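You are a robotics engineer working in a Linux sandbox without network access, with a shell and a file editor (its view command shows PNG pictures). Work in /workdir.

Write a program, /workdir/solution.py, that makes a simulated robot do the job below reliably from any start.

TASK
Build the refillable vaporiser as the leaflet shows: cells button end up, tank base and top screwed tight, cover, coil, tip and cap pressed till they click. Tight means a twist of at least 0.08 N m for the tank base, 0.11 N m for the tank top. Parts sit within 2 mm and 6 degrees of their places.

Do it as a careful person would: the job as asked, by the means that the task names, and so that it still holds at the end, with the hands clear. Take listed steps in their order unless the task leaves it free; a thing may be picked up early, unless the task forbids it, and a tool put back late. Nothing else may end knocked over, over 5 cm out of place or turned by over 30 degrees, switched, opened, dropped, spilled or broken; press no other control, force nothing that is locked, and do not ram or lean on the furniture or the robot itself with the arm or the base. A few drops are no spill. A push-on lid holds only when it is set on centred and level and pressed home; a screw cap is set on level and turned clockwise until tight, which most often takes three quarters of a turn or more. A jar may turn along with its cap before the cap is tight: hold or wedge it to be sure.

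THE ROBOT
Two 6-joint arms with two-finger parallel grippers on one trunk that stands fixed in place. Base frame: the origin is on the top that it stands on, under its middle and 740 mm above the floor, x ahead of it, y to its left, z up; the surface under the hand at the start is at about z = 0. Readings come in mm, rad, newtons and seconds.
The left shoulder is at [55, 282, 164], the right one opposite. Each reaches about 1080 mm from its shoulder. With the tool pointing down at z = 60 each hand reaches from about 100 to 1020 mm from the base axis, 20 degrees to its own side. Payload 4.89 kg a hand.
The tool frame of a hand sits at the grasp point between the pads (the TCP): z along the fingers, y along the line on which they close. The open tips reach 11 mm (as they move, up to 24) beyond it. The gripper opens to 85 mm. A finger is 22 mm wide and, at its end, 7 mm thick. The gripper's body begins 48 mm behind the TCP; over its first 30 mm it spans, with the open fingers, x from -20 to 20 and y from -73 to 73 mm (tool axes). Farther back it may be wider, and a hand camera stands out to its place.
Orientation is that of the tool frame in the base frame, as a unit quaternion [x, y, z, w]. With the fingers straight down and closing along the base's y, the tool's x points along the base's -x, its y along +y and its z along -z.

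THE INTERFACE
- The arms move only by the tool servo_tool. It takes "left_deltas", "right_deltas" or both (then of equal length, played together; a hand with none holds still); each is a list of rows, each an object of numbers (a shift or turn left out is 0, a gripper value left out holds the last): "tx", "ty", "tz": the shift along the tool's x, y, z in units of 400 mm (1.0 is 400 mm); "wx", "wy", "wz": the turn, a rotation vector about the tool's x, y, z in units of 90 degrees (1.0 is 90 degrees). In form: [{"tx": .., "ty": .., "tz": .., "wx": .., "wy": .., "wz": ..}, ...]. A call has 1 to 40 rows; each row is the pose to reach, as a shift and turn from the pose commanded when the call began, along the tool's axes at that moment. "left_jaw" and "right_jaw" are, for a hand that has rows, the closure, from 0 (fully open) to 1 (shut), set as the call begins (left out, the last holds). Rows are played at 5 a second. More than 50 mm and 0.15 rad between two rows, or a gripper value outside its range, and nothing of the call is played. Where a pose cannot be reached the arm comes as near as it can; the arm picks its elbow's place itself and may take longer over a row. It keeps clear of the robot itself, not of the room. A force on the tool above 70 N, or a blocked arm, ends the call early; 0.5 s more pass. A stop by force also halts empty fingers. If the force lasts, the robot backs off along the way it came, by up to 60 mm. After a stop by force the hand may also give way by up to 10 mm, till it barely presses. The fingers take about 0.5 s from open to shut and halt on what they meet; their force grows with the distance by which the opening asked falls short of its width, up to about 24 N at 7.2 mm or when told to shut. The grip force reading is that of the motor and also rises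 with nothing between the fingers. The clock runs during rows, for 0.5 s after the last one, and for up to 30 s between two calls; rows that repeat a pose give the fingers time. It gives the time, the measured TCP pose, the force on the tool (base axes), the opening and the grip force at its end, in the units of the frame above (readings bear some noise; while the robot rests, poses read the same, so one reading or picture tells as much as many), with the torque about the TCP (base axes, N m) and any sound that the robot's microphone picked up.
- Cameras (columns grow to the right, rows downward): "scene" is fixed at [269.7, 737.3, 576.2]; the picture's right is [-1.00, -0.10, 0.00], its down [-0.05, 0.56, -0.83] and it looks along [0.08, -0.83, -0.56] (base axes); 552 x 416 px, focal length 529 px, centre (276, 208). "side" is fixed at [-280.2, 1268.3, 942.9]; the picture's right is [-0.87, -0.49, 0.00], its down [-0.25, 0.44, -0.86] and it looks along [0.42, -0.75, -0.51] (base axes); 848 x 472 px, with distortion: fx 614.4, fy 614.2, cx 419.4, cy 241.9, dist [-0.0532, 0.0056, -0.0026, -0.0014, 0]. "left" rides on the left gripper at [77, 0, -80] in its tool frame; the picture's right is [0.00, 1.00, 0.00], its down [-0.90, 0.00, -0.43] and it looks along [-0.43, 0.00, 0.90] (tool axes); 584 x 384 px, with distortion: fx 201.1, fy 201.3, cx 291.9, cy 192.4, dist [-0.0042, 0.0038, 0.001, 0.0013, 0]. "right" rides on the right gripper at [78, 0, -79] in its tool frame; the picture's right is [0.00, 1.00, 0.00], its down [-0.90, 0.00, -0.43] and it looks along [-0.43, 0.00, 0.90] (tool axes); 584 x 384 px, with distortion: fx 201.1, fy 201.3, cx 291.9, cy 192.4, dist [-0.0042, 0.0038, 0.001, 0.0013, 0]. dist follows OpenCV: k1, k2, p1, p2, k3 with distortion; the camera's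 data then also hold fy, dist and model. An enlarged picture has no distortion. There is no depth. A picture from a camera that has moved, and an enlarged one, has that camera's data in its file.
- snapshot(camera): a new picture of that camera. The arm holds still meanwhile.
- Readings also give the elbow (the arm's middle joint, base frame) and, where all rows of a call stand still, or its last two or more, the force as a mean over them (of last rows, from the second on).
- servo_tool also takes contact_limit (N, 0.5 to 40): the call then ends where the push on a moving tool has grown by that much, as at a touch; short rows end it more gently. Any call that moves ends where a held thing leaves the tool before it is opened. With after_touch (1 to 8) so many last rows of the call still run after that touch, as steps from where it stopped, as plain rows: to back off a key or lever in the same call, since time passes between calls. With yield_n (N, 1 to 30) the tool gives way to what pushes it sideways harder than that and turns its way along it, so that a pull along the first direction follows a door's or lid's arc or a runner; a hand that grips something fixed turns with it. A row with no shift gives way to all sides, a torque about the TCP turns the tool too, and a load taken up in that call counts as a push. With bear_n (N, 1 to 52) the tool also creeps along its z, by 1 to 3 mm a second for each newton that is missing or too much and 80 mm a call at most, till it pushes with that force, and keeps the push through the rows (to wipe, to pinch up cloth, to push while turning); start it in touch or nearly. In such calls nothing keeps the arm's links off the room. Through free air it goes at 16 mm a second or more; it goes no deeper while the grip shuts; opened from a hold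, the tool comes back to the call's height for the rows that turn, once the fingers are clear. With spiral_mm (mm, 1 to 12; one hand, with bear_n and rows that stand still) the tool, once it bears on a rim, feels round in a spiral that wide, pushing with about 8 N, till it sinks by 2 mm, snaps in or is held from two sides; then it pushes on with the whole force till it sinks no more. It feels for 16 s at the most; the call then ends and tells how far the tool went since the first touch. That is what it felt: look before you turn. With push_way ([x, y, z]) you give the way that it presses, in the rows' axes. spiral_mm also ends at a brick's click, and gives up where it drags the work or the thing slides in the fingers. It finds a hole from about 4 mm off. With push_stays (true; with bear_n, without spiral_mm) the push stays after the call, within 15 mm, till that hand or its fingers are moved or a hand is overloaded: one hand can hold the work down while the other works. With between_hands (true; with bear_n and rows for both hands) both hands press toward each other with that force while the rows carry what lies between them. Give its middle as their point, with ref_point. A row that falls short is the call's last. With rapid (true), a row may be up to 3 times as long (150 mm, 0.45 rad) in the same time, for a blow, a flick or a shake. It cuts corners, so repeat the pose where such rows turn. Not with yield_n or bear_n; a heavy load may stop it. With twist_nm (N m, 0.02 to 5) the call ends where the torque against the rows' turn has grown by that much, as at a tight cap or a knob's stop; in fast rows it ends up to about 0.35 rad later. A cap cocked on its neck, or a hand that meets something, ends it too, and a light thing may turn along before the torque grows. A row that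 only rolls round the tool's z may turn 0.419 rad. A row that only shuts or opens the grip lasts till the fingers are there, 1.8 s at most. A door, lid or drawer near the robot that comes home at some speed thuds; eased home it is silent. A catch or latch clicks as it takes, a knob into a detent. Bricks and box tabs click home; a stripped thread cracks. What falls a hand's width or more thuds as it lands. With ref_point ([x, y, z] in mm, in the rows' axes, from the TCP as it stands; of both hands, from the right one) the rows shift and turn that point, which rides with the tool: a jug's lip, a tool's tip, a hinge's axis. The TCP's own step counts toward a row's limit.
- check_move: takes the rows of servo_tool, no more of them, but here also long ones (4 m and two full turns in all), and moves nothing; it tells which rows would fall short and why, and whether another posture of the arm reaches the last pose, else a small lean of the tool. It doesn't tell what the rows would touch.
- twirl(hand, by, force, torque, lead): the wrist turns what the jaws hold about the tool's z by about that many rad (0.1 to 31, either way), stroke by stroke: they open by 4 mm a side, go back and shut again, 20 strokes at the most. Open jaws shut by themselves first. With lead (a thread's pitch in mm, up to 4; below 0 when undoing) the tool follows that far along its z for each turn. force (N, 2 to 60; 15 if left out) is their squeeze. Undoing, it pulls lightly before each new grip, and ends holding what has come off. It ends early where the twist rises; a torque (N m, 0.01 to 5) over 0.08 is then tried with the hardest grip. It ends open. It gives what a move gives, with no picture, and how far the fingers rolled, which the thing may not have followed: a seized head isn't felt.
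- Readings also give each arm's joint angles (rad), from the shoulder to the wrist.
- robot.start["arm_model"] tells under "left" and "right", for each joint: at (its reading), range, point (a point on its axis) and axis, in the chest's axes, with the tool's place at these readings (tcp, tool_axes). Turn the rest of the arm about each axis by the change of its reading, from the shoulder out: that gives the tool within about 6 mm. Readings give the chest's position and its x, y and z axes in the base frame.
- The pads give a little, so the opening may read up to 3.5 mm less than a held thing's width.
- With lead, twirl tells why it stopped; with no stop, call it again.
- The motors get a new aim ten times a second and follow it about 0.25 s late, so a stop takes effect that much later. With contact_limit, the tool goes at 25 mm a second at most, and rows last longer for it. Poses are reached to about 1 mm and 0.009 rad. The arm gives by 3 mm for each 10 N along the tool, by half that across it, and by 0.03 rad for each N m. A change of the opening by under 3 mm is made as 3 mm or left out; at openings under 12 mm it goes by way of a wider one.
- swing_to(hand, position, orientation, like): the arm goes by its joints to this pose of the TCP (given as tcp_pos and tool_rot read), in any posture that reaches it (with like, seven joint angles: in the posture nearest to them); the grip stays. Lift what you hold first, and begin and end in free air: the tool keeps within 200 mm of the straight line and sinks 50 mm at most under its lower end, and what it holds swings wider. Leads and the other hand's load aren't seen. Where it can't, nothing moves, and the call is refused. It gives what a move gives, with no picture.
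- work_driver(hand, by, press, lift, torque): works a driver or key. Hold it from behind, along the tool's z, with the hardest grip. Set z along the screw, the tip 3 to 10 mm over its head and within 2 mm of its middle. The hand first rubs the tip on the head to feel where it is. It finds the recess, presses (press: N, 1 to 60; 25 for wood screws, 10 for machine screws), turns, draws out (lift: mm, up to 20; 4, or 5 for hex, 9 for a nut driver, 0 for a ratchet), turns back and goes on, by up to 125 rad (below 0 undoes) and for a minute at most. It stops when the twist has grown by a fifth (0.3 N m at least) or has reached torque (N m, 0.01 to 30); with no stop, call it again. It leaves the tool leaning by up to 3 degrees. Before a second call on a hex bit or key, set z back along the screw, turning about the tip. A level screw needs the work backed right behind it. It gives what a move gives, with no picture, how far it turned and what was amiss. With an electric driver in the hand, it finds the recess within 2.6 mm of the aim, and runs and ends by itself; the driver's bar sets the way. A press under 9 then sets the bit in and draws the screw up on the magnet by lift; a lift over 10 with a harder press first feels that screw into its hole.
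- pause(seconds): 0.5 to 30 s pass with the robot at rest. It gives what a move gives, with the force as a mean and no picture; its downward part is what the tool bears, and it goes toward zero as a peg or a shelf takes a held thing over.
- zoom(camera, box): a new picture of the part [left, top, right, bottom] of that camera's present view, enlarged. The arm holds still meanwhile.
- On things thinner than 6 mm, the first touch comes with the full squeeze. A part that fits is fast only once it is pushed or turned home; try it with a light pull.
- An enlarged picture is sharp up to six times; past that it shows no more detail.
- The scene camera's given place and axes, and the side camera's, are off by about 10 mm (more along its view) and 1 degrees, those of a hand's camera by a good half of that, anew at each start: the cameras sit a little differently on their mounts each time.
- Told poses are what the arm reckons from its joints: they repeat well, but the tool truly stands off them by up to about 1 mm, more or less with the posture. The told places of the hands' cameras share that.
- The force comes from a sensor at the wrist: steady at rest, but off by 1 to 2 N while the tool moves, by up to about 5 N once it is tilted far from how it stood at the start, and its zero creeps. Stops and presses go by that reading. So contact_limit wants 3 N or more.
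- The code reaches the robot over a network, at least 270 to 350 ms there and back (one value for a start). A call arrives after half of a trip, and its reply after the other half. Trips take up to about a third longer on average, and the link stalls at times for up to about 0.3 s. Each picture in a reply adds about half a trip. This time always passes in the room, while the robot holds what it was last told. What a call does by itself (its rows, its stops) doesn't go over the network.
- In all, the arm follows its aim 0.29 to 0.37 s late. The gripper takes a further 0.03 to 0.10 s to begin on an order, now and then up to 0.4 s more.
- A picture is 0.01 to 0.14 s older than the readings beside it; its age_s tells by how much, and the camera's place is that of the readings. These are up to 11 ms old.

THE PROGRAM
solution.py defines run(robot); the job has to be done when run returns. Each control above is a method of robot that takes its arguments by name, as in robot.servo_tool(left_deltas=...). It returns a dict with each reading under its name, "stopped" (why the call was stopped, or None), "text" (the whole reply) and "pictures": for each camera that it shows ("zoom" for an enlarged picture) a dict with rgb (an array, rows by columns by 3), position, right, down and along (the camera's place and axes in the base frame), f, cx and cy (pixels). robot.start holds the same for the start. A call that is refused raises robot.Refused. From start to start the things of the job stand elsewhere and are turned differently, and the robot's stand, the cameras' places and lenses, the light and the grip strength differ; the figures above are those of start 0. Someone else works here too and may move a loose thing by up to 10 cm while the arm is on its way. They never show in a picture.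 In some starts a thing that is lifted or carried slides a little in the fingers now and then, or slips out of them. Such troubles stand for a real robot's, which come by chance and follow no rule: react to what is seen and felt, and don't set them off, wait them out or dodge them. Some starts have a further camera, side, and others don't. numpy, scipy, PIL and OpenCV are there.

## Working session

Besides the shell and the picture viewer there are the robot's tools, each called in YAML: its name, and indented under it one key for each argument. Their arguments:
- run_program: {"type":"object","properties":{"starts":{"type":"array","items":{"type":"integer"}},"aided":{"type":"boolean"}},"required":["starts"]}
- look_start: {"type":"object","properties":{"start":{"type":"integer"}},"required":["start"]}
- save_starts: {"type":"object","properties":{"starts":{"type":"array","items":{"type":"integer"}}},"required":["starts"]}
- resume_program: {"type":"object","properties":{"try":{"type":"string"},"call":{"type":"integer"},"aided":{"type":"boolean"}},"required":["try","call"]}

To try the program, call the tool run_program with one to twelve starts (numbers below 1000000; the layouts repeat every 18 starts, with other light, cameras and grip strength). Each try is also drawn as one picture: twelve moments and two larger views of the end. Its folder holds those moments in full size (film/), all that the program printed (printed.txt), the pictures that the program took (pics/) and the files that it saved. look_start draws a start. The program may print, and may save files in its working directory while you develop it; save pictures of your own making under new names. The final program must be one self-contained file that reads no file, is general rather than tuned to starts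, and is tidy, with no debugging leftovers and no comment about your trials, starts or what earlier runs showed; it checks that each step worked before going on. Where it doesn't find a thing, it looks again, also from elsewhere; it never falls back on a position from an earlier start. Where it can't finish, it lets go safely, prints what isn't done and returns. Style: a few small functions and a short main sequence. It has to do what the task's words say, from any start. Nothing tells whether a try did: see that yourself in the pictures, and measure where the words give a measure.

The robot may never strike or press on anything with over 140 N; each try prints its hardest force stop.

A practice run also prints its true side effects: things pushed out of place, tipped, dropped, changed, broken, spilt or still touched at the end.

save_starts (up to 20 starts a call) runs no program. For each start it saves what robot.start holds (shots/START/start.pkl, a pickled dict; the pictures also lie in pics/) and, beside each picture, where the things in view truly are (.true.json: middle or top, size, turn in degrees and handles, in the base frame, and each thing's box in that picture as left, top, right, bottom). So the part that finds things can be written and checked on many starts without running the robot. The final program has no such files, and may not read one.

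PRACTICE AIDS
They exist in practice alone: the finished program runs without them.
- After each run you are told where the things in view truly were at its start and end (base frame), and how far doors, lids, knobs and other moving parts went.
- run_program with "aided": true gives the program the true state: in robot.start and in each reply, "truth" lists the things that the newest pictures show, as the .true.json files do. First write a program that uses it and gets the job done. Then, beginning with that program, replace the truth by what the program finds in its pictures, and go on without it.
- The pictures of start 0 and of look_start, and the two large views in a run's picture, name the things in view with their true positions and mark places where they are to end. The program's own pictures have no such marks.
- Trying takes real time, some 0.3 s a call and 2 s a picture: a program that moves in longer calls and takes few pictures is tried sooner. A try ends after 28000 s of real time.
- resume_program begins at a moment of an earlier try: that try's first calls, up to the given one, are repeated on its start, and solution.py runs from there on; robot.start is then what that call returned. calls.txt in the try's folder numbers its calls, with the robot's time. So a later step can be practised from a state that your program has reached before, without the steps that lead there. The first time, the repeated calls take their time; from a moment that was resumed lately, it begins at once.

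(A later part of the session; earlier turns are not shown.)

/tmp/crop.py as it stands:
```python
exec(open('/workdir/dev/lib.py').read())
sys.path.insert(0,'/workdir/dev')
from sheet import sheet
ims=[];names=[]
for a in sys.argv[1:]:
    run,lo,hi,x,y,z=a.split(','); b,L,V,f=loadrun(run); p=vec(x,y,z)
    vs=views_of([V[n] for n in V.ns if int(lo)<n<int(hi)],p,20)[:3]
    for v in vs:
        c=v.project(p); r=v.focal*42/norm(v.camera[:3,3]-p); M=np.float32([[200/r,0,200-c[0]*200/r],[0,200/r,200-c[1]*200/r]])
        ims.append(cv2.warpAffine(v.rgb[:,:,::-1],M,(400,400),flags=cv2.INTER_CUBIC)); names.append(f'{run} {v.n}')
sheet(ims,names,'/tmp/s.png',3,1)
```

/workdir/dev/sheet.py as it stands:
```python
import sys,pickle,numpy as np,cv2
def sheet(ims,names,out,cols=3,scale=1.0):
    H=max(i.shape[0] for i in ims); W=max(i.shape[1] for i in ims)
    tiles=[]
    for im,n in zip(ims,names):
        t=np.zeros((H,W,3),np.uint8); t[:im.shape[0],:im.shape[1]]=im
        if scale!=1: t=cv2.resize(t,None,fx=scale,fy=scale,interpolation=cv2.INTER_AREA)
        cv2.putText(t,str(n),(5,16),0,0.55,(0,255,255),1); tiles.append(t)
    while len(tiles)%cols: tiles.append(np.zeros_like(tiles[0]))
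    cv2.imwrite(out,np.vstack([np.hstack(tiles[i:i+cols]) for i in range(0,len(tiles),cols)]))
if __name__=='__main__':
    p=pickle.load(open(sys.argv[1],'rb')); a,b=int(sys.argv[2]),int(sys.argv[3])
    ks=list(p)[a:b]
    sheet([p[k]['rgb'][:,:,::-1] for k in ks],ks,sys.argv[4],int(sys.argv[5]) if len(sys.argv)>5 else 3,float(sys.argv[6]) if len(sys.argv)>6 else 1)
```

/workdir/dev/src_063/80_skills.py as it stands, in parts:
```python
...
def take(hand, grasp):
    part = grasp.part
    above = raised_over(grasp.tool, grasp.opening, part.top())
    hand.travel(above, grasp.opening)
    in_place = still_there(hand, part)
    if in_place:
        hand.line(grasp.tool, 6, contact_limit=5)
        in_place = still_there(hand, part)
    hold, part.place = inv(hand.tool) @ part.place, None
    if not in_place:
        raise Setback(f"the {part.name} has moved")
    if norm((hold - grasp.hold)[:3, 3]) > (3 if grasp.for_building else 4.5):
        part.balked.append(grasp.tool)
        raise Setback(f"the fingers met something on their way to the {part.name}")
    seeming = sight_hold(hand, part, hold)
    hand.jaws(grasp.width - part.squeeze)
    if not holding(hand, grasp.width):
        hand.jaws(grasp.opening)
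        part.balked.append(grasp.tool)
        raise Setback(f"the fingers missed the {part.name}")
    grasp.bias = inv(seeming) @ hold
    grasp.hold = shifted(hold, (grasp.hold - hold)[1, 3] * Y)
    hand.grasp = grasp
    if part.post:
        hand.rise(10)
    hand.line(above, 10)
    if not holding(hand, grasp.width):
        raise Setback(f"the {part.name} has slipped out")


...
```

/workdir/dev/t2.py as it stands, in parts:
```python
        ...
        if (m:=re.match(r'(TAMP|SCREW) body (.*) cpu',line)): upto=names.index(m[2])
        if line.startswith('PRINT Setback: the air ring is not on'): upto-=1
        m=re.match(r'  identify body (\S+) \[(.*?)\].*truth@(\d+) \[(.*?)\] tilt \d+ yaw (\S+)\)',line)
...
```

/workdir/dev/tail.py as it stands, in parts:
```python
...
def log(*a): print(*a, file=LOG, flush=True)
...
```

run_program:
  starts: [151,153,156,160,147,146,154,149]
  aided: true

```text
start 151: the program ran to its end; ended at 1932 s after 943 calls; force stops 0; side effects: none; picture: runs/063_start151/film.png
truly, at the start (base frame, mm): vaporiser body middle [160.0, 22.0, 38.0], turned 24.0 degrees; battery cell middle [388.0, 10.0, 33.0], turned -75.0 degrees; battery cell middle [214.0, 96.0, 33.0], turned 111.0 degrees; air ring middle [284.0, -229.0, 17.0], turned -90.0 degrees; seal ring middle [284.0, -281.0, 16.0], turned -90.0 degrees; tank tube middle [269.0, 62.0, 13.0], turned -67.0 degrees; cell cover middle [346.0, -57.0, 8.0], turned 32.0 degrees; tank base middle [254.0, -2.0, 15.0], turned -172.0 degrees; heating coil middle [151.0, -380.0, 6.0], turned 56.0 degrees; tank top middle [236.0, -152.0, 12.0], turned -179.0 degrees; drip tip middle [166.0, -191.0, 8.0], turned -119.0 degrees; dust cap middle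 [270.0, -456.0, 7.0], turned 73.0 degrees; leaflet middle [555.0, -7.0, 133.0], turned -83.0 degrees; dosing plunger middle [334.0, 256.0, 63.0], turned -90.0 degrees
truly, at the end (base frame, mm): vaporiser body middle [161.0, 20.0, 38.0], turned 27.0 degrees; battery cell middle [136.0, 7.0, 39.0], turned -63.0 degrees; battery cell middle [157.0, 18.0, 39.0], turned 95.0 degrees; air ring middle [184.0, 32.0, 89.0], turned -122.0 degrees; seal ring middle [299.0, -281.0, 11.0], turned -78.0 degrees; tank tube middle [360.0, -80.0, 13.0], turned 13.0 degrees; cell cover middle [146.0, 13.0, 68.0], turned 27.0 degrees; tank base middle [184.0, 32.0, 87.0], turned -157.0 degrees; heating coil middle [184.0, 32.0, 106.0], turned -99.0 degrees; tank top middle [460.0, 260.0, 12.0], turned 135.0 degrees; drip tip middle [260.0, -80.0, 11.0], turned -106.0 degrees; dust cap middle [180.0, -140.0, 7.0], turned 58.0 degrees; leaflet middle [555.0, -7.0, 133.0], turned -83.0 degrees; dosing plunger middle [334.0, 256.0, 63.0], turned -90.0 degrees
failed ['seal ring']

start 153: the program ran to its end; ended at 1671 s after 796 calls; force stops 0; side effects: none; picture: runs/063_start153/film.png
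truly, at the start (base frame, mm): vaporiser body middle [25.0, -204.0, 38.0], turned 71.0 degrees; battery cell middle [286.0, 327.0, 9.0], turned 179.0 degrees; battery cell middle [238.0, 39.0, 33.0], turned -85.0 degrees; air ring middle [234.0, -79.0, 17.0], turned -90.0 degrees; seal ring middle [234.0, -131.0, 16.0], turned -90.0 degrees; tank tube middle [122.0, 98.0, 13.0], turned 102.0 degrees; cell cover middle [10.0, 197.0, 8.0], turned -30.0 degrees; tank base middle [119.0, -231.0, 15.0], turned -50.0 degrees; heating coil middle [222.0, -221.0, 6.0], turned 61.0 degrees; tank top middle [298.0, 57.0, 12.0], turned -154.0 degrees; drip tip middle [188.0, -114.0, 8.0], turned -32.0 degrees; dust cap middle [137.0, -164.0, 7.0], turned 20.0 degrees; leaflet middle [517.0, 8.0, 133.0], turned -93.0 degrees
truly, at the end (base frame, mm): vaporiser body middle [27.0, -206.0, 38.0], turned 73.0 degrees; battery cell middle [26.0, -210.0, 39.0], turned 137.0 degrees; battery cell middle [19.0, -233.0, 39.0], turned -57.0 degrees; air ring middle [34.0, -182.0, 89.0], turned -94.0 degrees; seal ring middle [35.0, -182.0, 95.0], turned 30.0 degrees; tank tube middle [34.0, -182.0, 110.0], turned 160.0 degrees; cell cover middle [22.0, -222.0, 68.0], turned -107.0 degrees; tank base middle [35.0, -182.0, 87.0], turned -83.0 degrees; heating coil middle [35.0, -182.0, 106.0], turned 178.0 degrees; tank top middle [35.0, -182.0, 123.0], turned 162.0 degrees; drip tip middle [35.0, -182.0, 140.0], turned 137.0 degrees; dust cap middle [35.0, -182.0, 147.0], turned 39.0 degrees
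failed []

start 156: the program ran to its end; ended at 2288 s after 1019 calls; force stops 0; side effects: none; picture: runs/063_start156/film.png
truly, at the start (base frame, mm): vaporiser body middle [277.0, 17.0, 38.0], turned 28.0 degrees; battery cell middle [230.0, 151.0, 33.0], turned -22.0 degrees; battery cell middle [165.0, -83.0, 33.0], turned 99.0 degrees; air ring middle [234.0, -179.0, 17.0], turned -90.0 degrees; seal ring middle [234.0, -231.0, 16.0], turned -90.0 degrees; tank tube middle [100.0, -102.0, 13.0], turned -90.0 degrees; cell cover middle [102.0, 106.0, 8.0], turned 52.0 degrees; tank base middle [291.0, -87.0, 15.0], turned 62.0 degrees; heating coil middle [158.0, -291.0, 6.0], turned -56.0 degrees; tank top middle [83.0, -189.0, 12.0], turned -52.0 degrees; drip tip middle [139.0, -181.0, 8.0], turned -85.0 degrees; dust cap middle [-28.0, -207.0, 7.0], turned -95.0 degrees; leaflet middle [505.0, 14.0, 133.0], turned -97.0 degrees; dosing plunger middle [284.0, 306.0, 63.0], turned -90.0 degrees; dosing plunger middle [284.0, 350.0, 63.0], turned -90.0 degrees
truly, at the end (base frame, mm): vaporiser body middle [279.0, 19.0, 38.0], turned 18.0 degrees; battery cell middle [252.0, 10.0, 39.0], turned -18.0 degrees; battery cell middle [274.0, 18.0, 39.0], turned 118.0 degrees; air ring middle [303.0, 27.0, 89.0], turned -53.0 degrees; seal ring middle [303.0, 27.0, 95.0], turned 115.0 degrees; tank tube middle [303.0, 27.0, 110.0], turned -111.0 degrees; cell cover middle [263.0, 14.0, 68.0], turned -162.0 degrees; tank base middle [303.0, 27.0, 87.0], turned -163.0 degrees; tank top middle [303.0, 27.0, 123.0], turned -50.0 degrees; drip tip middle [303.0, 27.0, 140.0], turned 175.0 degrees; dust cap middle [303.0, 27.0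, 147.0], turned -146.0 degrees; leaflet middle [505.0, 14.0, 133.0], turned -97.0 degrees; dosing plunger middle [284.0, 306.0, 63.0], turned -90.0 degrees; dosing plunger middle [284.0, 350.0, 63.0], turned -90.0 degrees; thumb nut middle [194.0, 315.0, 9.0], turned -90.0 degrees; dosing plunger middle [284.0, 394.0, 63.0], turned -90.0 degrees
failed []

start 160: the program ran to its end; ended at 2045 s after 955 calls; force stops 0; side effects: none; picture: runs/063_start160/film.png
truly, at the start (base frame, mm): vaporiser body middle [268.0, 42.0, 38.0], turned -45.0 degrees; battery cell middle [318.0, 223.0, 33.0], turned 138.0 degrees; battery cell middle [107.0, 53.0, 33.0], turned 53.0 degrees; air ring middle [234.0, -179.0, 17.0], turned -90.0 degrees; seal ring middle [234.0, -231.0, 16.0], turned -86.0 degrees; tank tube middle [26.0, -145.0, 13.0], turned 98.0 degrees; cell cover middle [73.0, -67.0, 8.0], turned 146.0 degrees; tank base middle [334.0, -63.0, 15.0], turned -54.0 degrees; heating coil middle [110.0, -4.0, 6.0], turned -76.0 degrees; tank top middle [202.0, -35.0, 12.0], turned -171.0 degrees; drip tip middle [277.0, -89.0, 8.0], turned 8.0 degrees; dust cap middle [430.0, -268.0, 7.0], turned -16.0 degrees; leaflet middle [487.0, 3.0, 133.0], turned -92.0 degrees; dosing plunger middle [284.0, 306.0, 63.0], turned -90.0 degrees; dosing plunger middle [284.0, 350.0, 63.0], turned -90.0 degrees; dosing plunger middle [284.0, 394.0, 63.0], turned -90.0 degrees
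truly, at the end (base frame, mm): vaporiser body middle [190.0, 122.0, 38.0], turned -54.0 degrees; battery cell middle [187.0, 126.0, 39.0], turned 99.0 degrees; battery cell middle [174.0, 145.0, 39.0], turned 135.0 degrees; air ring middle [204.0, 101.0, 89.0], turned -84.0 degrees; seal ring middle [205.0, 102.0, 95.0], turned -32.0 degrees; tank tube middle [204.0, 101.0, 110.0], turned 152.0 degrees; cell cover middle [180.0, 135.0, 68.0], turned -54.0 degrees; tank base middle [204.0, 101.0, 87.0], turned -33.0 degrees; heating coil middle [204.0, 101.0, 106.0], turned 7.0 degrees; tank top middle [204.0, 101.0, 123.0], turned 6.0 degrees; drip tip middle [205.0, 101.0, 140.0], turned 121.0 degrees; dust cap middle [205.0, 101.0, 147.0], turned 5.0 degrees; dosing plunger middle [284.0, 306.0, 63.0], turned -90.0 degrees; dosing plunger middle [284.0, 350.0, 63.0], turned -90.0 degrees; thumb nut middle [194.0, 315.0, 9.0], turned -90.0 degrees; leaflet middle [487.0, 3.0, 133.0], turned -92.0 degrees
failed []

start 147: the program ran to its end; ended at 2508 s after 1212 calls; force stops 0; side effects: none; picture: runs/063_start147/film.png
truly, at the start (base frame, mm): vaporiser body middle [365.0, -15.0, 38.0], turned -148.0 degrees; battery cell middle [468.0, 135.0, 33.0], turned 92.0 degrees; battery cell middle [371.0, -109.0, 33.0], turned 137.0 degrees; air ring middle [334.0, -179.0, 17.0], turned -90.0 degrees; seal ring middle [334.0, -231.0, 16.0], turned -90.0 degrees; tank tube middle [323.0, -371.0, 13.0], turned -66.0 degrees; cell cover middle [289.0, 217.0, 8.0], turned -134.0 degrees; tank base middle [304.0, 138.0, 15.0], turned -164.0 degrees; heating coil middle [166.0, -203.0, 6.0], turned 15.0 degrees; tank top middle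 [479.0, 81.0, 12.0], turned 163.0 degrees; drip tip middle [234.0, -217.0, 8.0], turned 50.0 degrees; dust cap middle [285.0, -34.0, 7.0], turned 38.0 degrees; leaflet middle [618.0, 29.0, 133.0], turned -92.0 degrees; dosing plunger middle [384.0, 306.0, 63.0], turned -90.0 degrees; dosing plunger middle [384.0, 350.0, 63.0], turned -90.0 degrees; dosing plunger middle [384.0, 394.0, 63.0], turned -90.0 degrees
truly, at the end (base frame, mm): vaporiser body middle [366.0, -18.0, 38.0], turned -153.0 degrees; battery cell middle [391.0, -6.0, 39.0], turned 89.0 degrees; battery cell middle [370.0, -16.0, 39.0], turned 149.0 degrees; air ring middle [339.0, -201.0, 14.0], turned -67.0 degrees; seal ring middle [355.0, -164.0, 9.0], turned -41.0 degrees; tank tube middle [261.0, 161.0, 13.0], turned 46.0 degrees; cell cover middle [381.0, -11.0, 68.0], turned 27.0 degrees; tank base middle [344.0, -30.0, 87.0], turned -139.0 degrees; heating coil middle [201.0, 61.0, 14.0], turned -103.0 degrees; tank top middle [160.0, -120.0, 12.0], turned 142.0 degrees; drip tip middle [500.0, 260.0, 11.0], turned -31.0 degrees; dust cap middle [280.0, 81.0, 7.0], turned -13.0 degrees; thumb nut middle [294.0, 315.0, 9.0], turned -90.0 degrees; dosing plunger middle [384.0, 306.0, 63.0], turned -90.0 degrees; dosing plunger middle [384.0, 350.0, 63.0], turned -90.0 degrees; thumb nut middle [294.0, 385.0, 9.0], turned -90.0 degrees
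failed ['air ring', 'seal ring']

start 146: the program ran to its end; ended at 2646 s after 1364 calls; force stops 0; side effects: none; picture: runs/063_start146/film.png
truly, at the start (base frame, mm): vaporiser body middle [256.0, 112.0, 38.0], turned -58.0 degrees; battery cell middle [272.0, 200.0, 33.0], turned 115.0 degrees; battery cell middle [408.0, 95.0, 33.0], turned -95.0 degrees; air ring middle [334.0, -79.0, 17.0], turned -90.0 degrees; seal ring middle [334.0, -131.0, 16.0], turned -90.0 degrees; tank tube middle [470.0, 67.0, 13.0], turned -39.0 degrees; cell cover middle [447.0, -12.0, 8.0], turned 94.0 degrees; tank base middle [352.0, -220.0, 15.0], turned -71.0 degrees; heating coil middle [300.0, 27.0, 6.0], turned -60.0 degrees; tank top middle [574.0, -209.0, 12.0], turned -86.0 degrees; drip tip middle [364.0, 141.0, 8.0], turned -123.0 degrees; dust cap middle [274.0, -237.0, 7.0], turned 28.0 degrees; leaflet middle [614.0, 41.0, 133.0], turned -89.0 degrees; dosing plunger middle [384.0, 406.0, 63.0], turned -90.0 degrees; dosing plunger middle [384.0, 450.0, 63.0], turned -90.0 degrees; dosing plunger middle [384.0, 494.0, 63.0], turned -90.0 degrees
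truly, at the end (base frame, mm): 
failed ['seal ring']

start 154: the program ran to its end; ended at 2036 s after 939 calls; force stops 0; side effects: none; picture: runs/063_start154/film.png
truly, at the start (base frame, mm): vaporiser body middle [338.0, 322.0, 38.0], turned 129.0 degrees; battery cell middle [258.0, 316.0, 33.0], turned -73.0 degrees; battery cell middle [180.0, -54.0, 33.0], turned -34.0 degrees; air ring middle [234.0, -79.0, 17.0], turned -90.0 degrees; seal ring middle [234.0, -131.0, 16.0], turned -90.0 degrees; tank tube middle [220.0, -234.0, 13.0], turned 144.0 degrees; cell cover middle [266.0, 126.0, 8.0], turned -10.0 degrees; tank base middle [178.0, -113.0, 15.0], turned 6.0 degrees; heating coil middle [129.0, 104.0, 6.0], turned 47.0 degrees; tank top middle [203.0, 66.0, 12.0], turned -27.0 degrees; drip tip middle [198.0, 137.0, 8.0], turned -26.0 degrees; dust cap middle [156.0, 13.0, 7.0], turned 139.0 degrees; dosing plunger middle [284.0, 450.0, 63.0], turned -90.0 degrees; dosing plunger middle [284.0, 494.0, 63.0], turned -90.0 degrees; dosing plunger middle [284.0, 406.0, 63.0], turned -90.0 degrees; leaflet middle [513.0, 90.0, 133.0], turned -84.0 degrees
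truly, at the end (base frame, mm): vaporiser body middle [463.0, -223.0, 38.0], turned 2.0 degrees; battery cell middle [435.0, -224.0, 39.0], turned 170.0 degrees; battery cell middle [458.0, -223.0, 39.0], turned -33.0 degrees; air ring middle [488.0, -222.0, 89.0], turned -43.0 degrees; seal ring middle [488.0, -223.0, 95.0], turned 25.0 degrees; tank tube middle [488.0, -223.0, 110.0], turned -162.0 degrees; cell cover middle [446.0, -224.0, 68.0], turned 2.0 degrees; tank base middle [488.0, -223.0, 87.0], turned 38.0 degrees; heating coil middle [488.0, -223.0, 106.0], turned 32.0 degrees; tank top middle [488.0, -223.0, 123.0], turned 8.0 degrees; drip tip middle [488.0, -223.0, 140.0], turned -138.0 degrees; dust cap middle [488.0, -223.0, 147.0], turned -175.0 degrees; leaflet middle [513.0, 90.0, 133.0], turned -84.0 degrees
failed []

start 149: the program ran to its end; ended at 2444 s after 1164 calls; force stops 0; side effects: none; picture: runs/063_start149/film.png
truly, at the start (base frame, mm): vaporiser body middle [162.0, 196.0, 38.0], turned 148.0 degrees; battery cell middle [353.0, 190.0, 33.0], turned -129.0 degrees; battery cell middle [180.0, 22.0, 33.0], turned -130.0 degrees; air ring middle [234.0, -179.0, 17.0], turned -90.0 degrees; seal ring middle [234.0, -231.0, 16.0], turned -90.0 degrees; tank tube middle [256.0, -43.0, 13.0], turned 100.0 degrees; cell cover middle [320.0, -1.0, 8.0], turned -95.0 degrees; tank base middle [260.0, -310.0, 15.0], turned 129.0 degrees; heating coil middle [140.0, -28.0, 6.0], turned 118.0 degrees; tank top middle [74.0, -55.0, 12.0], turned -170.0 degrees; drip tip middle [310.0, -88.0, 8.0], turned -151.0 degrees; dust cap middle [134.0, -241.0, 7.0], turned -64.0 degrees; leaflet middle [530.0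, -51.0, 133.0], turned -89.0 degrees; leaflet middle [508.0, 565.0, 133.0], turned -90.0 degrees; dosing plunger middle [284.0, 306.0, 63.0], turned -90.0 degrees; dosing plunger middle [284.0, 350.0, 63.0], turned -90.0 degrees
truly, at the end (base frame, mm): vaporiser body middle [161.0, 192.0, 38.0], turned 148.0 degrees; battery cell middle [164.0, 190.0, 39.0], turned -151.0 degrees; battery cell middle [184.0, 177.0, 39.0], turned -72.0 degrees; air ring middle [139.0, 205.0, 89.0], turned -70.0 degrees; seal ring middle [139.0, 205.0, 95.0], turned -101.0 degrees; tank tube middle [139.0, 205.0, 110.0], turned -93.0 degrees; cell cover middle [174.0, 183.0, 68.0], turned -32.0 degrees; tank base middle [139.0, 205.0, 87.0], turned -158.0 degrees; heating coil middle [139.0, 205.0, 106.0], turned -53.0 degrees; tank top middle [23.0, -78.0, 13.0], turned 168.0 degrees; drip tip middle [260.0, -20.0, 11.0], turned 177.0 degrees; dust cap middle [400.0, 181.0, 7.0], turned 66.0 degrees; dosing plunger middle [284.0, 306.0, 63.0], turned -90.0 degrees; dosing plunger middle [284.0, 350.0, 63.0], turned -90.0 degrees; dosing plunger middle [284.0, 394.0, 63.0], turned -90.0 degrees; thumb nut middle [194.0, 315.0, 9.0], turned -90.0 degrees
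failed ['tank top']
```

```bash
cd /workdir; for s in 151 153 156 160 147 146 154 149; do echo "== $s"; grep "^PRINT\|^PUSH" runs/063_start$s/log.txt | sed 's/PRINT //; s/Setback: the /!/; s/\[.*//; s/stopped in row.*: the held thing/held/; s/; the commanded.*//; s/ cpu.*//; s/the fingers met something on their way to the/met/' | tr '\n' ';' | cut -c1-1500; echo; done
```

```text
== 151
DROP tube ;DROP coil ;DROP seal ring ;DROP dust cap ;DROP drip tip ;DROP tank base ;DROP tank top ;PART first cell 164;PART second cell 231;PART cover 259;PART tank base 290;PART air ring 357;PART coil 390;PART seal ring 459;PUSH seal ring;PUSH seal ring;PUSH seal ring;PUSH seal ring;PUSH seal ring;PUSH seal ring;PUSH seal ring;PART tube 834;PART tank top 852;PART drip tip 906;PART dust cap 924;failed ;

== 153
DROP coil ;DROP dust cap ;DROP air ring ;DROP tank top ;DROP drip tip ;DROP seal ring ;PART first cell 155;PART second cell 222;PART cover 290;PART tank base 339;PART air ring 408;PART coil 443;PART seal ring 496;PUSH seal ring;PART tube 593;PART tank top 621;PART drip tip 693;PART dust cap 766;failed ;

== 156
DROP dust cap ;DROP coil ;DROP tank top ;DROP first cell ;DROP seal ring ;DROP air ring ;mess the tank base has moved;DROP drip tip ;DROP cover ;DROP tube ;PART first cell 203;PART second cell 270;PART cover 298;PART tank base 328;!tank base has slipped out;PART air ring 511;Setback: there is no way to take the air ring;PUSH air ring;PART coil 648;PART seal ring 717;PART tube 787;PART tank top 815;PART drip tip 890;PART dust cap 944;failed ;

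== 160
DROP seal ring ;DROP coil ;DROP cover ;DROP drip tip ;mess the left arm fell short: held left the tool;DROP tank top ;PART first cell 153;PART second cell 242;PART cover 270;PART tank base 299;!tank base has moved;PART air ring 416;PART coil 449;!left arm fell short: held left the tool;PART seal ring 575;PART tube 611;PART tank top 659;PART drip tip 772;!left arm fell short: held left the tool;PART dust cap 905;failed ;

== 147
DROP seal ring ;DROP coil ;DROP tank top ;DROP drip tip ;DROP air ring ;DROP tank base ;DROP cover ;DROP dust cap ;PART first cell 183;PART second cell 250;PART cover 278;PART tank base 387;PART air ring 453;PUSH air ring;PUSH air ring;PUSH air ring;!air ring is not where it was seen;Setback: there is no way to take the air ring;PUSH air ring;Setback: there is no way to take the air ring;PART coil 803;PART seal ring 857;PUSH seal ring;Setback the seal ring has moved;Setback there is no way to take the seal ring;Setback the seal ring has moved;PART tube 1030;PART tank top 1048;PART drip tip 1102;PART dust cap 1157;failed ;

== 146
DROP drip tip ;DROP seal ring ;DROP tube ;DROP coil ;mess the first cell has slipped out;DROP tank base ;DROP second cell ;DROP tank top ;DROP dust cap ;PART first cell 193;PART second cell 260;PART cover 288;PART tank base 317;PART air ring 384;PART coil 424;PART seal ring 474;PUSH seal ring;PART tube 1188;PART tank top 1206;PART drip tip 1242;Setback the drip tip has slipped out;PART dust cap 1345;failed ;

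== 154
DROP tube ;DROP air ring ;DROP coil ;DROP tank top ;DROP drip tip ;DROP seal ring ;DROP tank base ;PART first cell 167;PART second cell 263;PART cover 291;PART tank base 342;!tank base is not where it was seen;PART air ring 466;PART coil 499;PART seal ring 571;PART tube 621;PART tank top 651;PART drip tip 779;PUSH drip tip;PART dust cap 909;failed ;

== 149
DROP cover ;DROP drip tip ;DROP tank base ;DROP dust cap ;DROP tube ;DROP seal ring ;mess the tank top has moved;DROP first cell ;mess met coil;DROP air ring ;PART first cell 206;PART second cell 273;!left arm fell short: held left the tool;PART cover 357;PART tank base 407;PART air ring 522;PART coil 557;PART seal ring 619;PART tube 675;!tube has slipped out;PART tank top 780;Setback: there is no way to take the tank top;Setback: there is no way to take the tank top;Setback: there is no way to take the tank top;Setback: there is no way to take the tank top;Setback: there is no way to take the tank top;Setback: there is no way to take the tank top;Setback: there is no way to take the tank top;PART drip tip 1109;PART dust cap 1145;failed ;
```

```bash
cd /workdir && cat > dev/part.sh <<'E'
#!/bin/bash
# dev/part.sh RUN "part" [lines]
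awk -v p="PRINT PART $2" 'index($0,p)==1{f=1;print;next} /^PRINT PART/{f=0} f' /workdir/runs/$1/log.txt | grep -v "search\|fit k\|STILL\|INSPECT\|SIGHT\|measure k.* body\|check_move every\|RECOVER\|^   #.* l[0-9]* jaw=[84]5" | awk -v p="$2" '!/identify/ || index($0,p)' | sed 's/ Tz [-0-9.]*//; s/ changed by as much as was asked//; s/ cpu.*//; s/array//g; s/  */ /g' | cut -c1-190 | head -${3:-60}
E
chmod +x dev/part.sh; dev/part.sh 063_start151 "seal ring" 48; dev/part.sh 063_start146 "seal ring" 30
```

```text
PRINT PART seal ring 459
 grasp building=True pitch -0>0 w 28.8 at [ 287. -282.8 37.3] yaw -135
 identify seal ring 0.32 [ 286.1 -282.4 14. ] yaw 0.0 z[0.0, 0.0, 1.0] (vs truth@162 [-0.9 0.6 -0.2] tilt 19 yaw -96.0)
 measure k[154, 155] seal ring 0:0.42 35:0.44 35:0.38 0:0.26 35:0.34 35:0.36 35:0.32 [ 285. -282.8 11.7] yaw 0.7 z[0.574, 0.007, 0.819] (vs truth@162 [-1. 0.2 -2.8] tilt 19 yaw -96.0)
 grasp None
 push plan (([ 259.2, -283.1, 44. ]), ([ 0., 0., -1.]), ([-1. , -0.01, 0. ]), ([50. , 0.6, 0. ]))
PUSH seal ring
 #467 t917 l21 jaw=9 p 258.8 -283.2 63.7 F -0.5 -0.4 -0.4 w 8.3 0.0 
 #468 t919 l4 contact=4 p 258.4 -282.9 47.9 F 0.4 -0.8 0.1 w 8.3 0.0 
 #469 t921 l9 contact=3 p 258.6 -283 35.8 F 0.6 -0.2 0.8 w 8.3 0.0 
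 #470 t923 l2 p 258.6 -282.9 36.9 F 0.6 -0.5 0.4 w 8.3 0.1 
 #471 t924 l14 contact=8 p 261.2 -282.8 36.8 F -1.6 -0.8 0.2 w 8.3 0.2 stopped in row 4
 #472 t926 l2 p 256.5 -283.1 36.9 F 0.8 -0.3 0.4 w 8.3 0.0 
 #473 t927 l4 p 256.3 -282.9 61.9 F -0.6 0.4 -0.5 w 8.3 0.0 
FIND_PARTS
 identify seal ring 0.31 [ 287.1 -282.1 14. ] yaw 0.0 z[0.0, 0.0, 1.0] (vs truth@162 [ 0.1 0.9 -0.2] tilt 19 yaw -96.0)
 grasp building=True pitch -0>0 w 28.8 at [ 287.1 -282.1 37.3] yaw 90
 identify seal ring 0.31 [ 286.6 -282.2 14. ] yaw 0.0 z[0.0, 0.0, 1.0] (vs truth@162 [-0.4 0.8 -0.2] tilt 19 yaw -96.0)
 measure k[160, 161] seal ring 0:0.38 35:0.42 35:0.42 0:0.38 35:0.38 35:0.42 35:0.36 [ 285.1 -281.7 11.7] yaw -28.3 z[0.505, -0.272, 0.819] (vs truth@162 [-1. 0.8 -2.8] tilt 19 yaw -96.0)
 grasp None
 push plan (([ 262.4, -269.5, 44. ]), ([ 0., 0., -1.]), ([-0.88, 0.47, 0. ]), ([ 44. , -23.7, 0. ]))
PUSH seal ring
 #520 t1039 l23 jaw=9 p 262.7 -269.9 64.1 F 0.2 -0.8 0.7 w 9.9 0.1 
 #521 t1041 l4 contact=4 p 262.7 -270 48 F -0.9 -0.2 0.7 w 9.9 0.0 
 #522 t1044 l10 contact=3 p 262.4 -269.1 35.8 F 0 -0.7 1 w 9.9 0.1 
 #523 t1045 l2 p 262.4 -269 36.9 F 1 -0.5 -0.3 w 9.9 0.1 
 #524 t1047 l14 contact=8 p 265.1 -271.1 38.5 F 0.4 0.7 0.1 w 6.1 0.0 stopped in row 3
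 #525 t1048 l2 p 260.9 -268.9 37.7 F 0.6 0.1 0.8 w 9.9 0.1 
 #526 t1050 l4 p 261 -268.9 60.4 F -0.1 -0.4 0.2 w 9.9 0.1 
FIND_PARTS
 identify seal ring 0.27 [ 287.2 -282.9 14. ] yaw 0.0 z[0.0, 0.0, 1.0] (vs truth@162 [ 0.2 0.1 -0.2] tilt 19 yaw -96.0)
 grasp building=True pitch -0>0 w 28.8 at [ 287.2 -282.9 37.3] yaw 90
 identify seal ring 0.31 [ 286.6 -282.4 14. ] yaw 0.0 z[0.0, 0.0, 1.0] (vs truth@162 [-0.4 0.6 -0.2] tilt 19 yaw -96.0)
 measure k[166, 167] seal ring 0:0.40 35:0.43 35:0.42 0:0.36 35:0.37 35:0.38 35:0.39 [ 285.6 -281.8 11.7] yaw -32.1 z[0.486, -0.305, 0.819] (vs truth@162 [-0.6 0.6 -2.8] tilt 19 yaw -96.0)
 grasp None
 #572 check_move left hand would fall short: row 17, 18, 19, 20, 21, 22, 23, 24, 25, 26, 27, 28, 29, 30 (row 17: joint 6 at its end (1 is at the shoulder); short by 1.
 push plan (([ 268.6, -271.2, 45.3]), ([-0.29, 0.18, -0.94]), ([-0.8 , 0.5 , 0.34]), ([ 42.4, -26.6, 0. ]))
PUSH seal ring
 #574 t1157 l22 jaw=9 p 280.6 -277.9 65.7 F -0.6 -1.2 1.9 w 9.0 0.1 
 #575 t1158 l5 contact=4 p 268.9 -271.7 49.3 F 0.1 -0.8 2 w 9.0 0.1 
 #576 t1162 l10 contact=3 p 268.3 -271.6 37.6 F -1 -1 2.1 w 9.0 0.0 
 #577 t1163 l2 p 268.5 -271.3 39.5 F -0.7 -0.6 1.4 w 9.0 0.1 
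 #578 t1164 l14 contact=8 p 271.9 -273.7 39.3 F -0.2 0.7 3 w 9.0 0.5 stopped in row 4
 #579 t1166 l2 p 267.4 -271.3 39.4 F -0.4 -1 1.5 w 9.0 0.1 
 #580 t1167 l4 p 278.9 -278.3 63.1 F -0.3 -0.8 1.3 w 9.0 0.0 
FIND_PARTS
 identify seal ring 0.40 [ 286.6 -282.8 14. ] yaw 0.0 z[0.0, 0.0, 1.0] (vs truth@162 [-0.4 0.2 -0.2] tilt 19 yaw -96.0)
 grasp building=True pitch -0>0 w 28.8 at [ 286.6 -282.8 37.3] yaw 90
PRINT PART seal ring 474
 grasp None
 identify seal ring 0.27 [ 329.7 -132. 11.7] yaw -152.8 z[-0.51, -0.263, 0.819] (vs truth@480 [ 0.7 0.5 -0.8] tilt 37 yaw -91.0)
 measure k[156, 157] seal ring 35:0.49 35:0.48 0:0.38 35:0.40 0:0.37 35:0.41 35:0.37 [ 329.6 -132. 11.7] yaw -156.8 z[-0.527, -0.226, 0.819] (vs truth@480 [ 0.6 0.6 -0.8] tilt 37 yaw -91.0)
 grasp None
 push plan (([ 353.3, -121.9, 44. ]), ([ 0., 0., -1.]), ([0.92, 0.39, 0. ]), ([-46. , -19.7, 0. ]))
PUSH seal ring
 #482 t965 l24 jaw=9 p 352.6 -121.7 64.3 F -1 0.2 -0.9 w 9.2 0.1 
 #483 t967 l4 contact=4 p 352.7 -122.1 48.1 F 0 -0.1 -0.3 w 9.2 0.0 
 #484 t970 l10 contact=3 p 352.9 -122.4 39.4 F -0.4 -0.5 -0.3 w 9.7 0.6 stopped in row 9
 #485 t971 l2 p 352.7 -122.2 41 F -1.5 -0.2 0.2 w 9.2 0.1 
 #486 t975 l14 contact=8 p 306.4 -142 41 F -0.6 -0.3 -0.4 w 9.2 0.1 
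 #487 t977 l2 p 311.3 -139.4 41 F -0.9 -0.3 -0.3 w 9.2 0.0 
 #488 t978 l4 p 311.6 -139.2 61.8 F -0.3 -0.1 -0.8 w 9.2 0.0 
FIND_PARTS
 identify seal ring 0.01 [-35.4 207. 11.7] yaw -153.8 z[-0.515, -0.253, 0.819] (vs truth@523 [-323.4 350.5 28.2] tilt 90 yaw -105.0)
FIND_PARTS
 identify seal ring 0.00 None 
FIND_PARTS
 identify seal ring 0.01 [-36.6 324.1 11.7] yaw -155.2 z[-0.52, -0.241, 0.819] (vs truth@593 [-324.5 467.6 28.2] tilt 90 yaw -105.0)
FIND_PARTS
 identify seal ring 0.01 [-35. 206.7 11.7] yaw -160.0 z[-0.539, -0.196, 0.819] (vs truth@628 [-323. 350.3 28.2] tilt 90 yaw -105.0)
FIND_PARTS
 identify seal ring 0.01 [288. 407.7 11.7] yaw 45.1 z[0.405, 0.406, 0.819] (vs truth@663 [ 1.7 552.4 28.2] tilt 90 yaw -105.0)
FIND_PARTS
 identify seal ring 0.01 [-35.1 177.4 11.7] yaw -156.9 z[-0.527, -0.225, 0.819] (vs truth@698 [-323.1 321. 28.2] tilt 90 yaw -105.0)
FIND_PARTS
 identify seal ring 0.00 None 
FIND_PARTS
 identify seal ring 0.00 None 
```

```bash
cd /workdir && python /tmp/crop.py 063_start146,488,524,300,-140,8 063_start151,459,466,286,-282,14; dev/part.sh 063_start147 "air ring" 90 | grep -v "^ #"; dev/part.sh 063_start147 "seal ring" 60 | grep -v "^ #"
```

```text
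PRINT PART air ring 453
 grasp None
 identify air ring 0.25 [ 334.4 -184.5 12.5] yaw -66.5 z[0.228, -0.526, 0.819] (vs truth@463 [-0.8 -1.3 0.4] tilt 34 yaw -69.0)
 measure k[158, 159] air ring 35:0.64 35:0.29 35:0.29 0:0.28 0:0.26 35:0.29 35:0.26 35:0.24 [ 334.7 -184.5 12.5] yaw -73.8 z[0.16, -0.551, 0.819] (vs truth@463 [-0.7 -1.4 0.4] tilt 34 yaw -6
 grasp None
 push plan (([ 324. , -147.5, 43.9]), ([ 0.18, -0.62, -0.76]), ([ 0.21, -0.73, 0.64]), ([ 14., -48., 0.]))
PUSH air ring
FIND_PARTS
 identify air ring 0.29 [ 338.2 -192.5 12.5] yaw -65.2 z[0.241, -0.52, 0.819] (vs truth@506 [ 0. -0.3 0.4] tilt 31 yaw -65.0)
 grasp None
 identify air ring 0.23 [ 336.8 -193.1 12.5] yaw -66.2 z[0.232, -0.525, 0.819] (vs truth@516 [-1.4 -0.9 0.4] tilt 31 yaw -65.0)
 measure k[164, 165] air ring 35:0.40 0:0.32 35:0.28 35:0.25 0:0.27 35:0.25 35:0.27 35:0.29 [ 337.3 -192.8 12.5] yaw -67.3 z[0.222, -0.529, 0.819] (vs truth@516 [-0.9 -0.6 0.4] tilt 31 yaw -
 grasp None
 push plan (([ 326.8, -167.7, 43.9]), ([-0.59, -0.25, -0.76]), ([-0.71, -0.3 , 0.64]), ([ 19.3, -46.1, 0. ]))
PUSH air ring
FIND_PARTS
 identify air ring 0.25 [ 338.7 -196.4 12.5] yaw -61.4 z[0.275, -0.503, 0.819] (vs truth@559 [-0.4 -0.1 1.4] tilt 29 yaw -64.0)
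 grasp None
 identify air ring 0.23 [ 338. -196.3 12.5] yaw -65.5 z[0.238, -0.522, 0.819] (vs truth@569 [-1.2 -0.1 1.4] tilt 29 yaw -64.0)
 measure k[170, 171] air ring 35:0.40 0:0.33 35:0.27 35:0.31 0:0.27 35:0.28 35:0.26 35:0.28 [ 338.3 -196.1 12.5] yaw -67.4 z[0.22, -0.53, 0.819] (vs truth@569 [-0.9 0. 1.4] tilt 29 yaw -64.0
 grasp None
 push plan (([ 325.4, -165.2, 45.3]), ([ 0.13, -0.32, -0.94]), ([-0.36, 0.87, -0.34]), ([ 19.2, -46.2, 0. ]))
PUSH air ring
FIND_PARTS
 identify air ring 0.18 [296.6 314.3 12.5] yaw 178.6 z[-0.573, 0.014, 0.819] (vs truth@612 [-45.4 512.3 1.4] tilt 29 yaw -64.0)
 grasp None
 identify air ring 0.08 [293.2 316.1 12.5] yaw -60.7 z[0.281, -0.5, 0.819] (vs truth@622 [-45.8 512.3 1.4] tilt 29 yaw -64.0)
 measure k[176, 177] air ring 35:0.13 35:0.13 0:0.18 35:0.15 90:0.14 35:0.15 90:0.14 90:0.11 None 
PRINT Setback: the air ring is not where it was seen
FIND_PARTS
 identify air ring 0.23 [ 339.9 -196.1 12.5] yaw -82.1 z[0.079, -0.568, 0.819] (vs truth@658 [ 0.2 -0.1 1.4] tilt 29 yaw -64.0)
 grasp None
 identify air ring 0.22 [ 339.6 -196.6 12.5] yaw -84.8 z[0.052, -0.571, 0.819] (vs truth@668 [-0.2 -0.6 1.4] tilt 29 yaw -64.0)
 measure k[182, 183] air ring 35:0.34 0:0.33 35:0.30 35:0.27 0:0.24 35:0.22 35:0.25 90:0.20 [ 339.8 -196.7 12.5] yaw -83.3 z[0.067, -0.57, 0.819] (vs truth@668 [ 0.1 -0.7 1.4] tilt 29 yaw -6
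 grasp None
 push plan None
PRINT Setback: there is no way to take the air ring
FIND_PARTS
 identify air ring 0.25 [ 338.8 -197. 12.5] yaw -58.6 z[0.299, -0.49, 0.819] (vs truth@704 [-0.1 -0.7 1.4] tilt 29 yaw -64.0)
 grasp None
 identify air ring 0.24 [ 339.2 -196.7 12.5] yaw -81.4 z[0.086, -0.567, 0.819] (vs truth@714 [-0.5 -0.7 1.4] tilt 29 yaw -64.0)
 measure k[188, 189] air ring 35:0.38 0:0.33 35:0.30 35:0.27 0:0.24 35:0.28 35:0.23 90:0.17 [ 339.1 -196.9 12.5] yaw -77.7 z[0.122, -0.56, 0.819] (vs truth@714 [-0.5 -0.8 1.4] tilt 29 yaw -6
 grasp None
 push plan (([ 331.9, -164.1, 45.3]), ([ 0.07, -0.34, -0.94]), ([ 0.2 , -0.92, 0.34]), ([ 10.7, -48.9, 0. ]))
PUSH air ring
FIND_PARTS
 identify air ring 0.27 [ 339.8 -198.5 12.5] yaw -84.8 z[0.052, -0.571, 0.819] (vs truth@757 [-1.1 -1.5 1.4] tilt 27 yaw -63.0)
 grasp None
 identify air ring 0.24 [ 339.7 -198.5 12.5] yaw -83.5 z[0.065, -0.57, 0.819] (vs truth@767 [-1.1 -1.5 1.4] tilt 27 yaw -63.0)
 measure k[194, 195] air ring 35:0.35 0:0.33 35:0.28 0:0.26 35:0.26 35:0.25 35:0.24 90:0.18 [ 339.7 -198.5 12.5] yaw -81.3 z[0.087, -0.567, 0.819] (vs truth@767 [-1. -1.5 1.4] tilt 27 yaw -6
 grasp None
 push plan None
PRINT Setback: there is no way to take the air ring
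FIND_PARTS
 identify air ring 0.22 [ 339.8 -197.9 12.5] yaw -83.8 z[0.062, -0.57, 0.819] (vs truth@803 [-1. -0.9 1.4] tilt 27 yaw -63.0)
PRINT PART seal ring 857
 grasp None
 identify seal ring 0.19 [ 345.5 -164.9 11.7] yaw 36.2 z[0.463, 0.339, 0.819] (vs truth@861 [-0.6 -0.3 0.2] tilt 149 yaw -17.0)
 measure k[220, 221] seal ring 35:0.35 0:0.27 35:0.30 35:0.25 0:0.26 35:0.22 35:0.23 35:0.21 [ 345.8 -164.8 11.7] yaw 42.2 z[0.425, 0.385, 0.819] (vs truth@861 [-0.4 -0.2 0.2] tilt 149 yaw -
 grasp None
 push plan (([ 326.4, -182.4, 45.3]), ([-0.23, 0.25, -0.94]), ([-0.63, 0.7 , 0.34]), ([37. , 33.6, 0. ]))
PUSH seal ring
FIND_PARTS
 identify seal ring 0.24 [ 353.1 -166.2 0. ] yaw 0.0 z[0.0, 0.0, 1.0] (vs truth@904 [-1.9 -2.2 -7.2] tilt 150 yaw -41.0)
 grasp building=True pitch -0>0 w 15.8 at [ 353.1 -166.2 23.3] yaw -150
 identify seal ring 0.20 [ 353.4 -164.6 0. ] yaw 0.0 z[0.0, 0.0, 1.0] (vs truth@908 [-1.6 -0.6 -7.2] tilt 150 yaw -41.0)
 measure k[222, 223] seal ring 0:0.38 35:0.36 35:0.31 0:0.22 35:0.29 35:0.29 35:0.24 35:0.26 [ 353.6 -164.8 0. ] yaw 0.0 z[0.0, 0.0, 1.0] (vs truth@908 [-1.4 -0.8 -7.2] tilt 150 yaw -41.0)
 grasp building=True pitch -0>0 w 15.8 at [ 353.6 -164.8 23.3] yaw -165
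TAKE
PRINT Setback the seal ring has moved
FIND_PARTS
 identify seal ring 0.37 [ 354.5 -165.4 11.7] yaw 30.7 z[0.493, 0.293, 0.819] (vs truth@947 [ 0.4 -0.8 4.2] tilt 150 yaw -41.0)
 grasp None
 identify seal ring 0.16 [ 353.6 -165.7 11.7] yaw 28.6 z[0.503, 0.275, 0.819] (vs truth@951 [-0.5 -1.2 4.2] tilt 150 yaw -41.0)
 measure k[225, 226] seal ring 35:0.36 0:0.32 35:0.23 0:0.23 35:0.26 35:0.23 35:0.22 [ 353.7 -165.5 11.7] yaw 27.7 z[0.508, 0.267, 0.819] (vs truth@951 [-0.4 -1. 4.2] tilt 150 yaw -41.0)
 grasp None
 push plan None
PRINT Setback there is no way to take the seal ring
FIND_PARTS
 identify seal ring 0.26 [ 354.2 -167. 0. ] yaw 0.0 z[0.0, 0.0, 1.0] (vs truth@987 [-0.8 -3. -7.2] tilt 150 yaw -41.0)
 grasp building=True pitch -0>0 w 15.8 at [ 354.2 -167. 23.3] yaw -165
 identify seal ring 0.18 [ 353.6 -165.2 0. ] yaw 0.0 z[0.0, 0.0, 1.0] (vs truth@991 [-1.4 -1.2 -7.2] tilt 150 yaw -41.0)
 measure k[227, 228] seal ring 0:0.35 35:0.33 35:0.33 35:0.31 0:0.24 35:0.26 35:0.24 [ 353.5 -165. 0. ] yaw 0.0 z[0.0, 0.0, 1.0] (vs truth@991 [-1.5 -1. -7.2] tilt 150 yaw -41.0)
 grasp building=True pitch -0>0 w 15.8 at [ 353.5 -165. 23.3] yaw -165
TAKE
PRINT Setback the seal ring has moved
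FIND_PARTS
 identify seal ring 0.27 [ 354.7 -166.4 0. ] yaw 0.0 z[0.0, 0.0, 1.0] (vs truth@1030 [-0.3 -2.4 -7.2] tilt 150 yaw -41.0)
```

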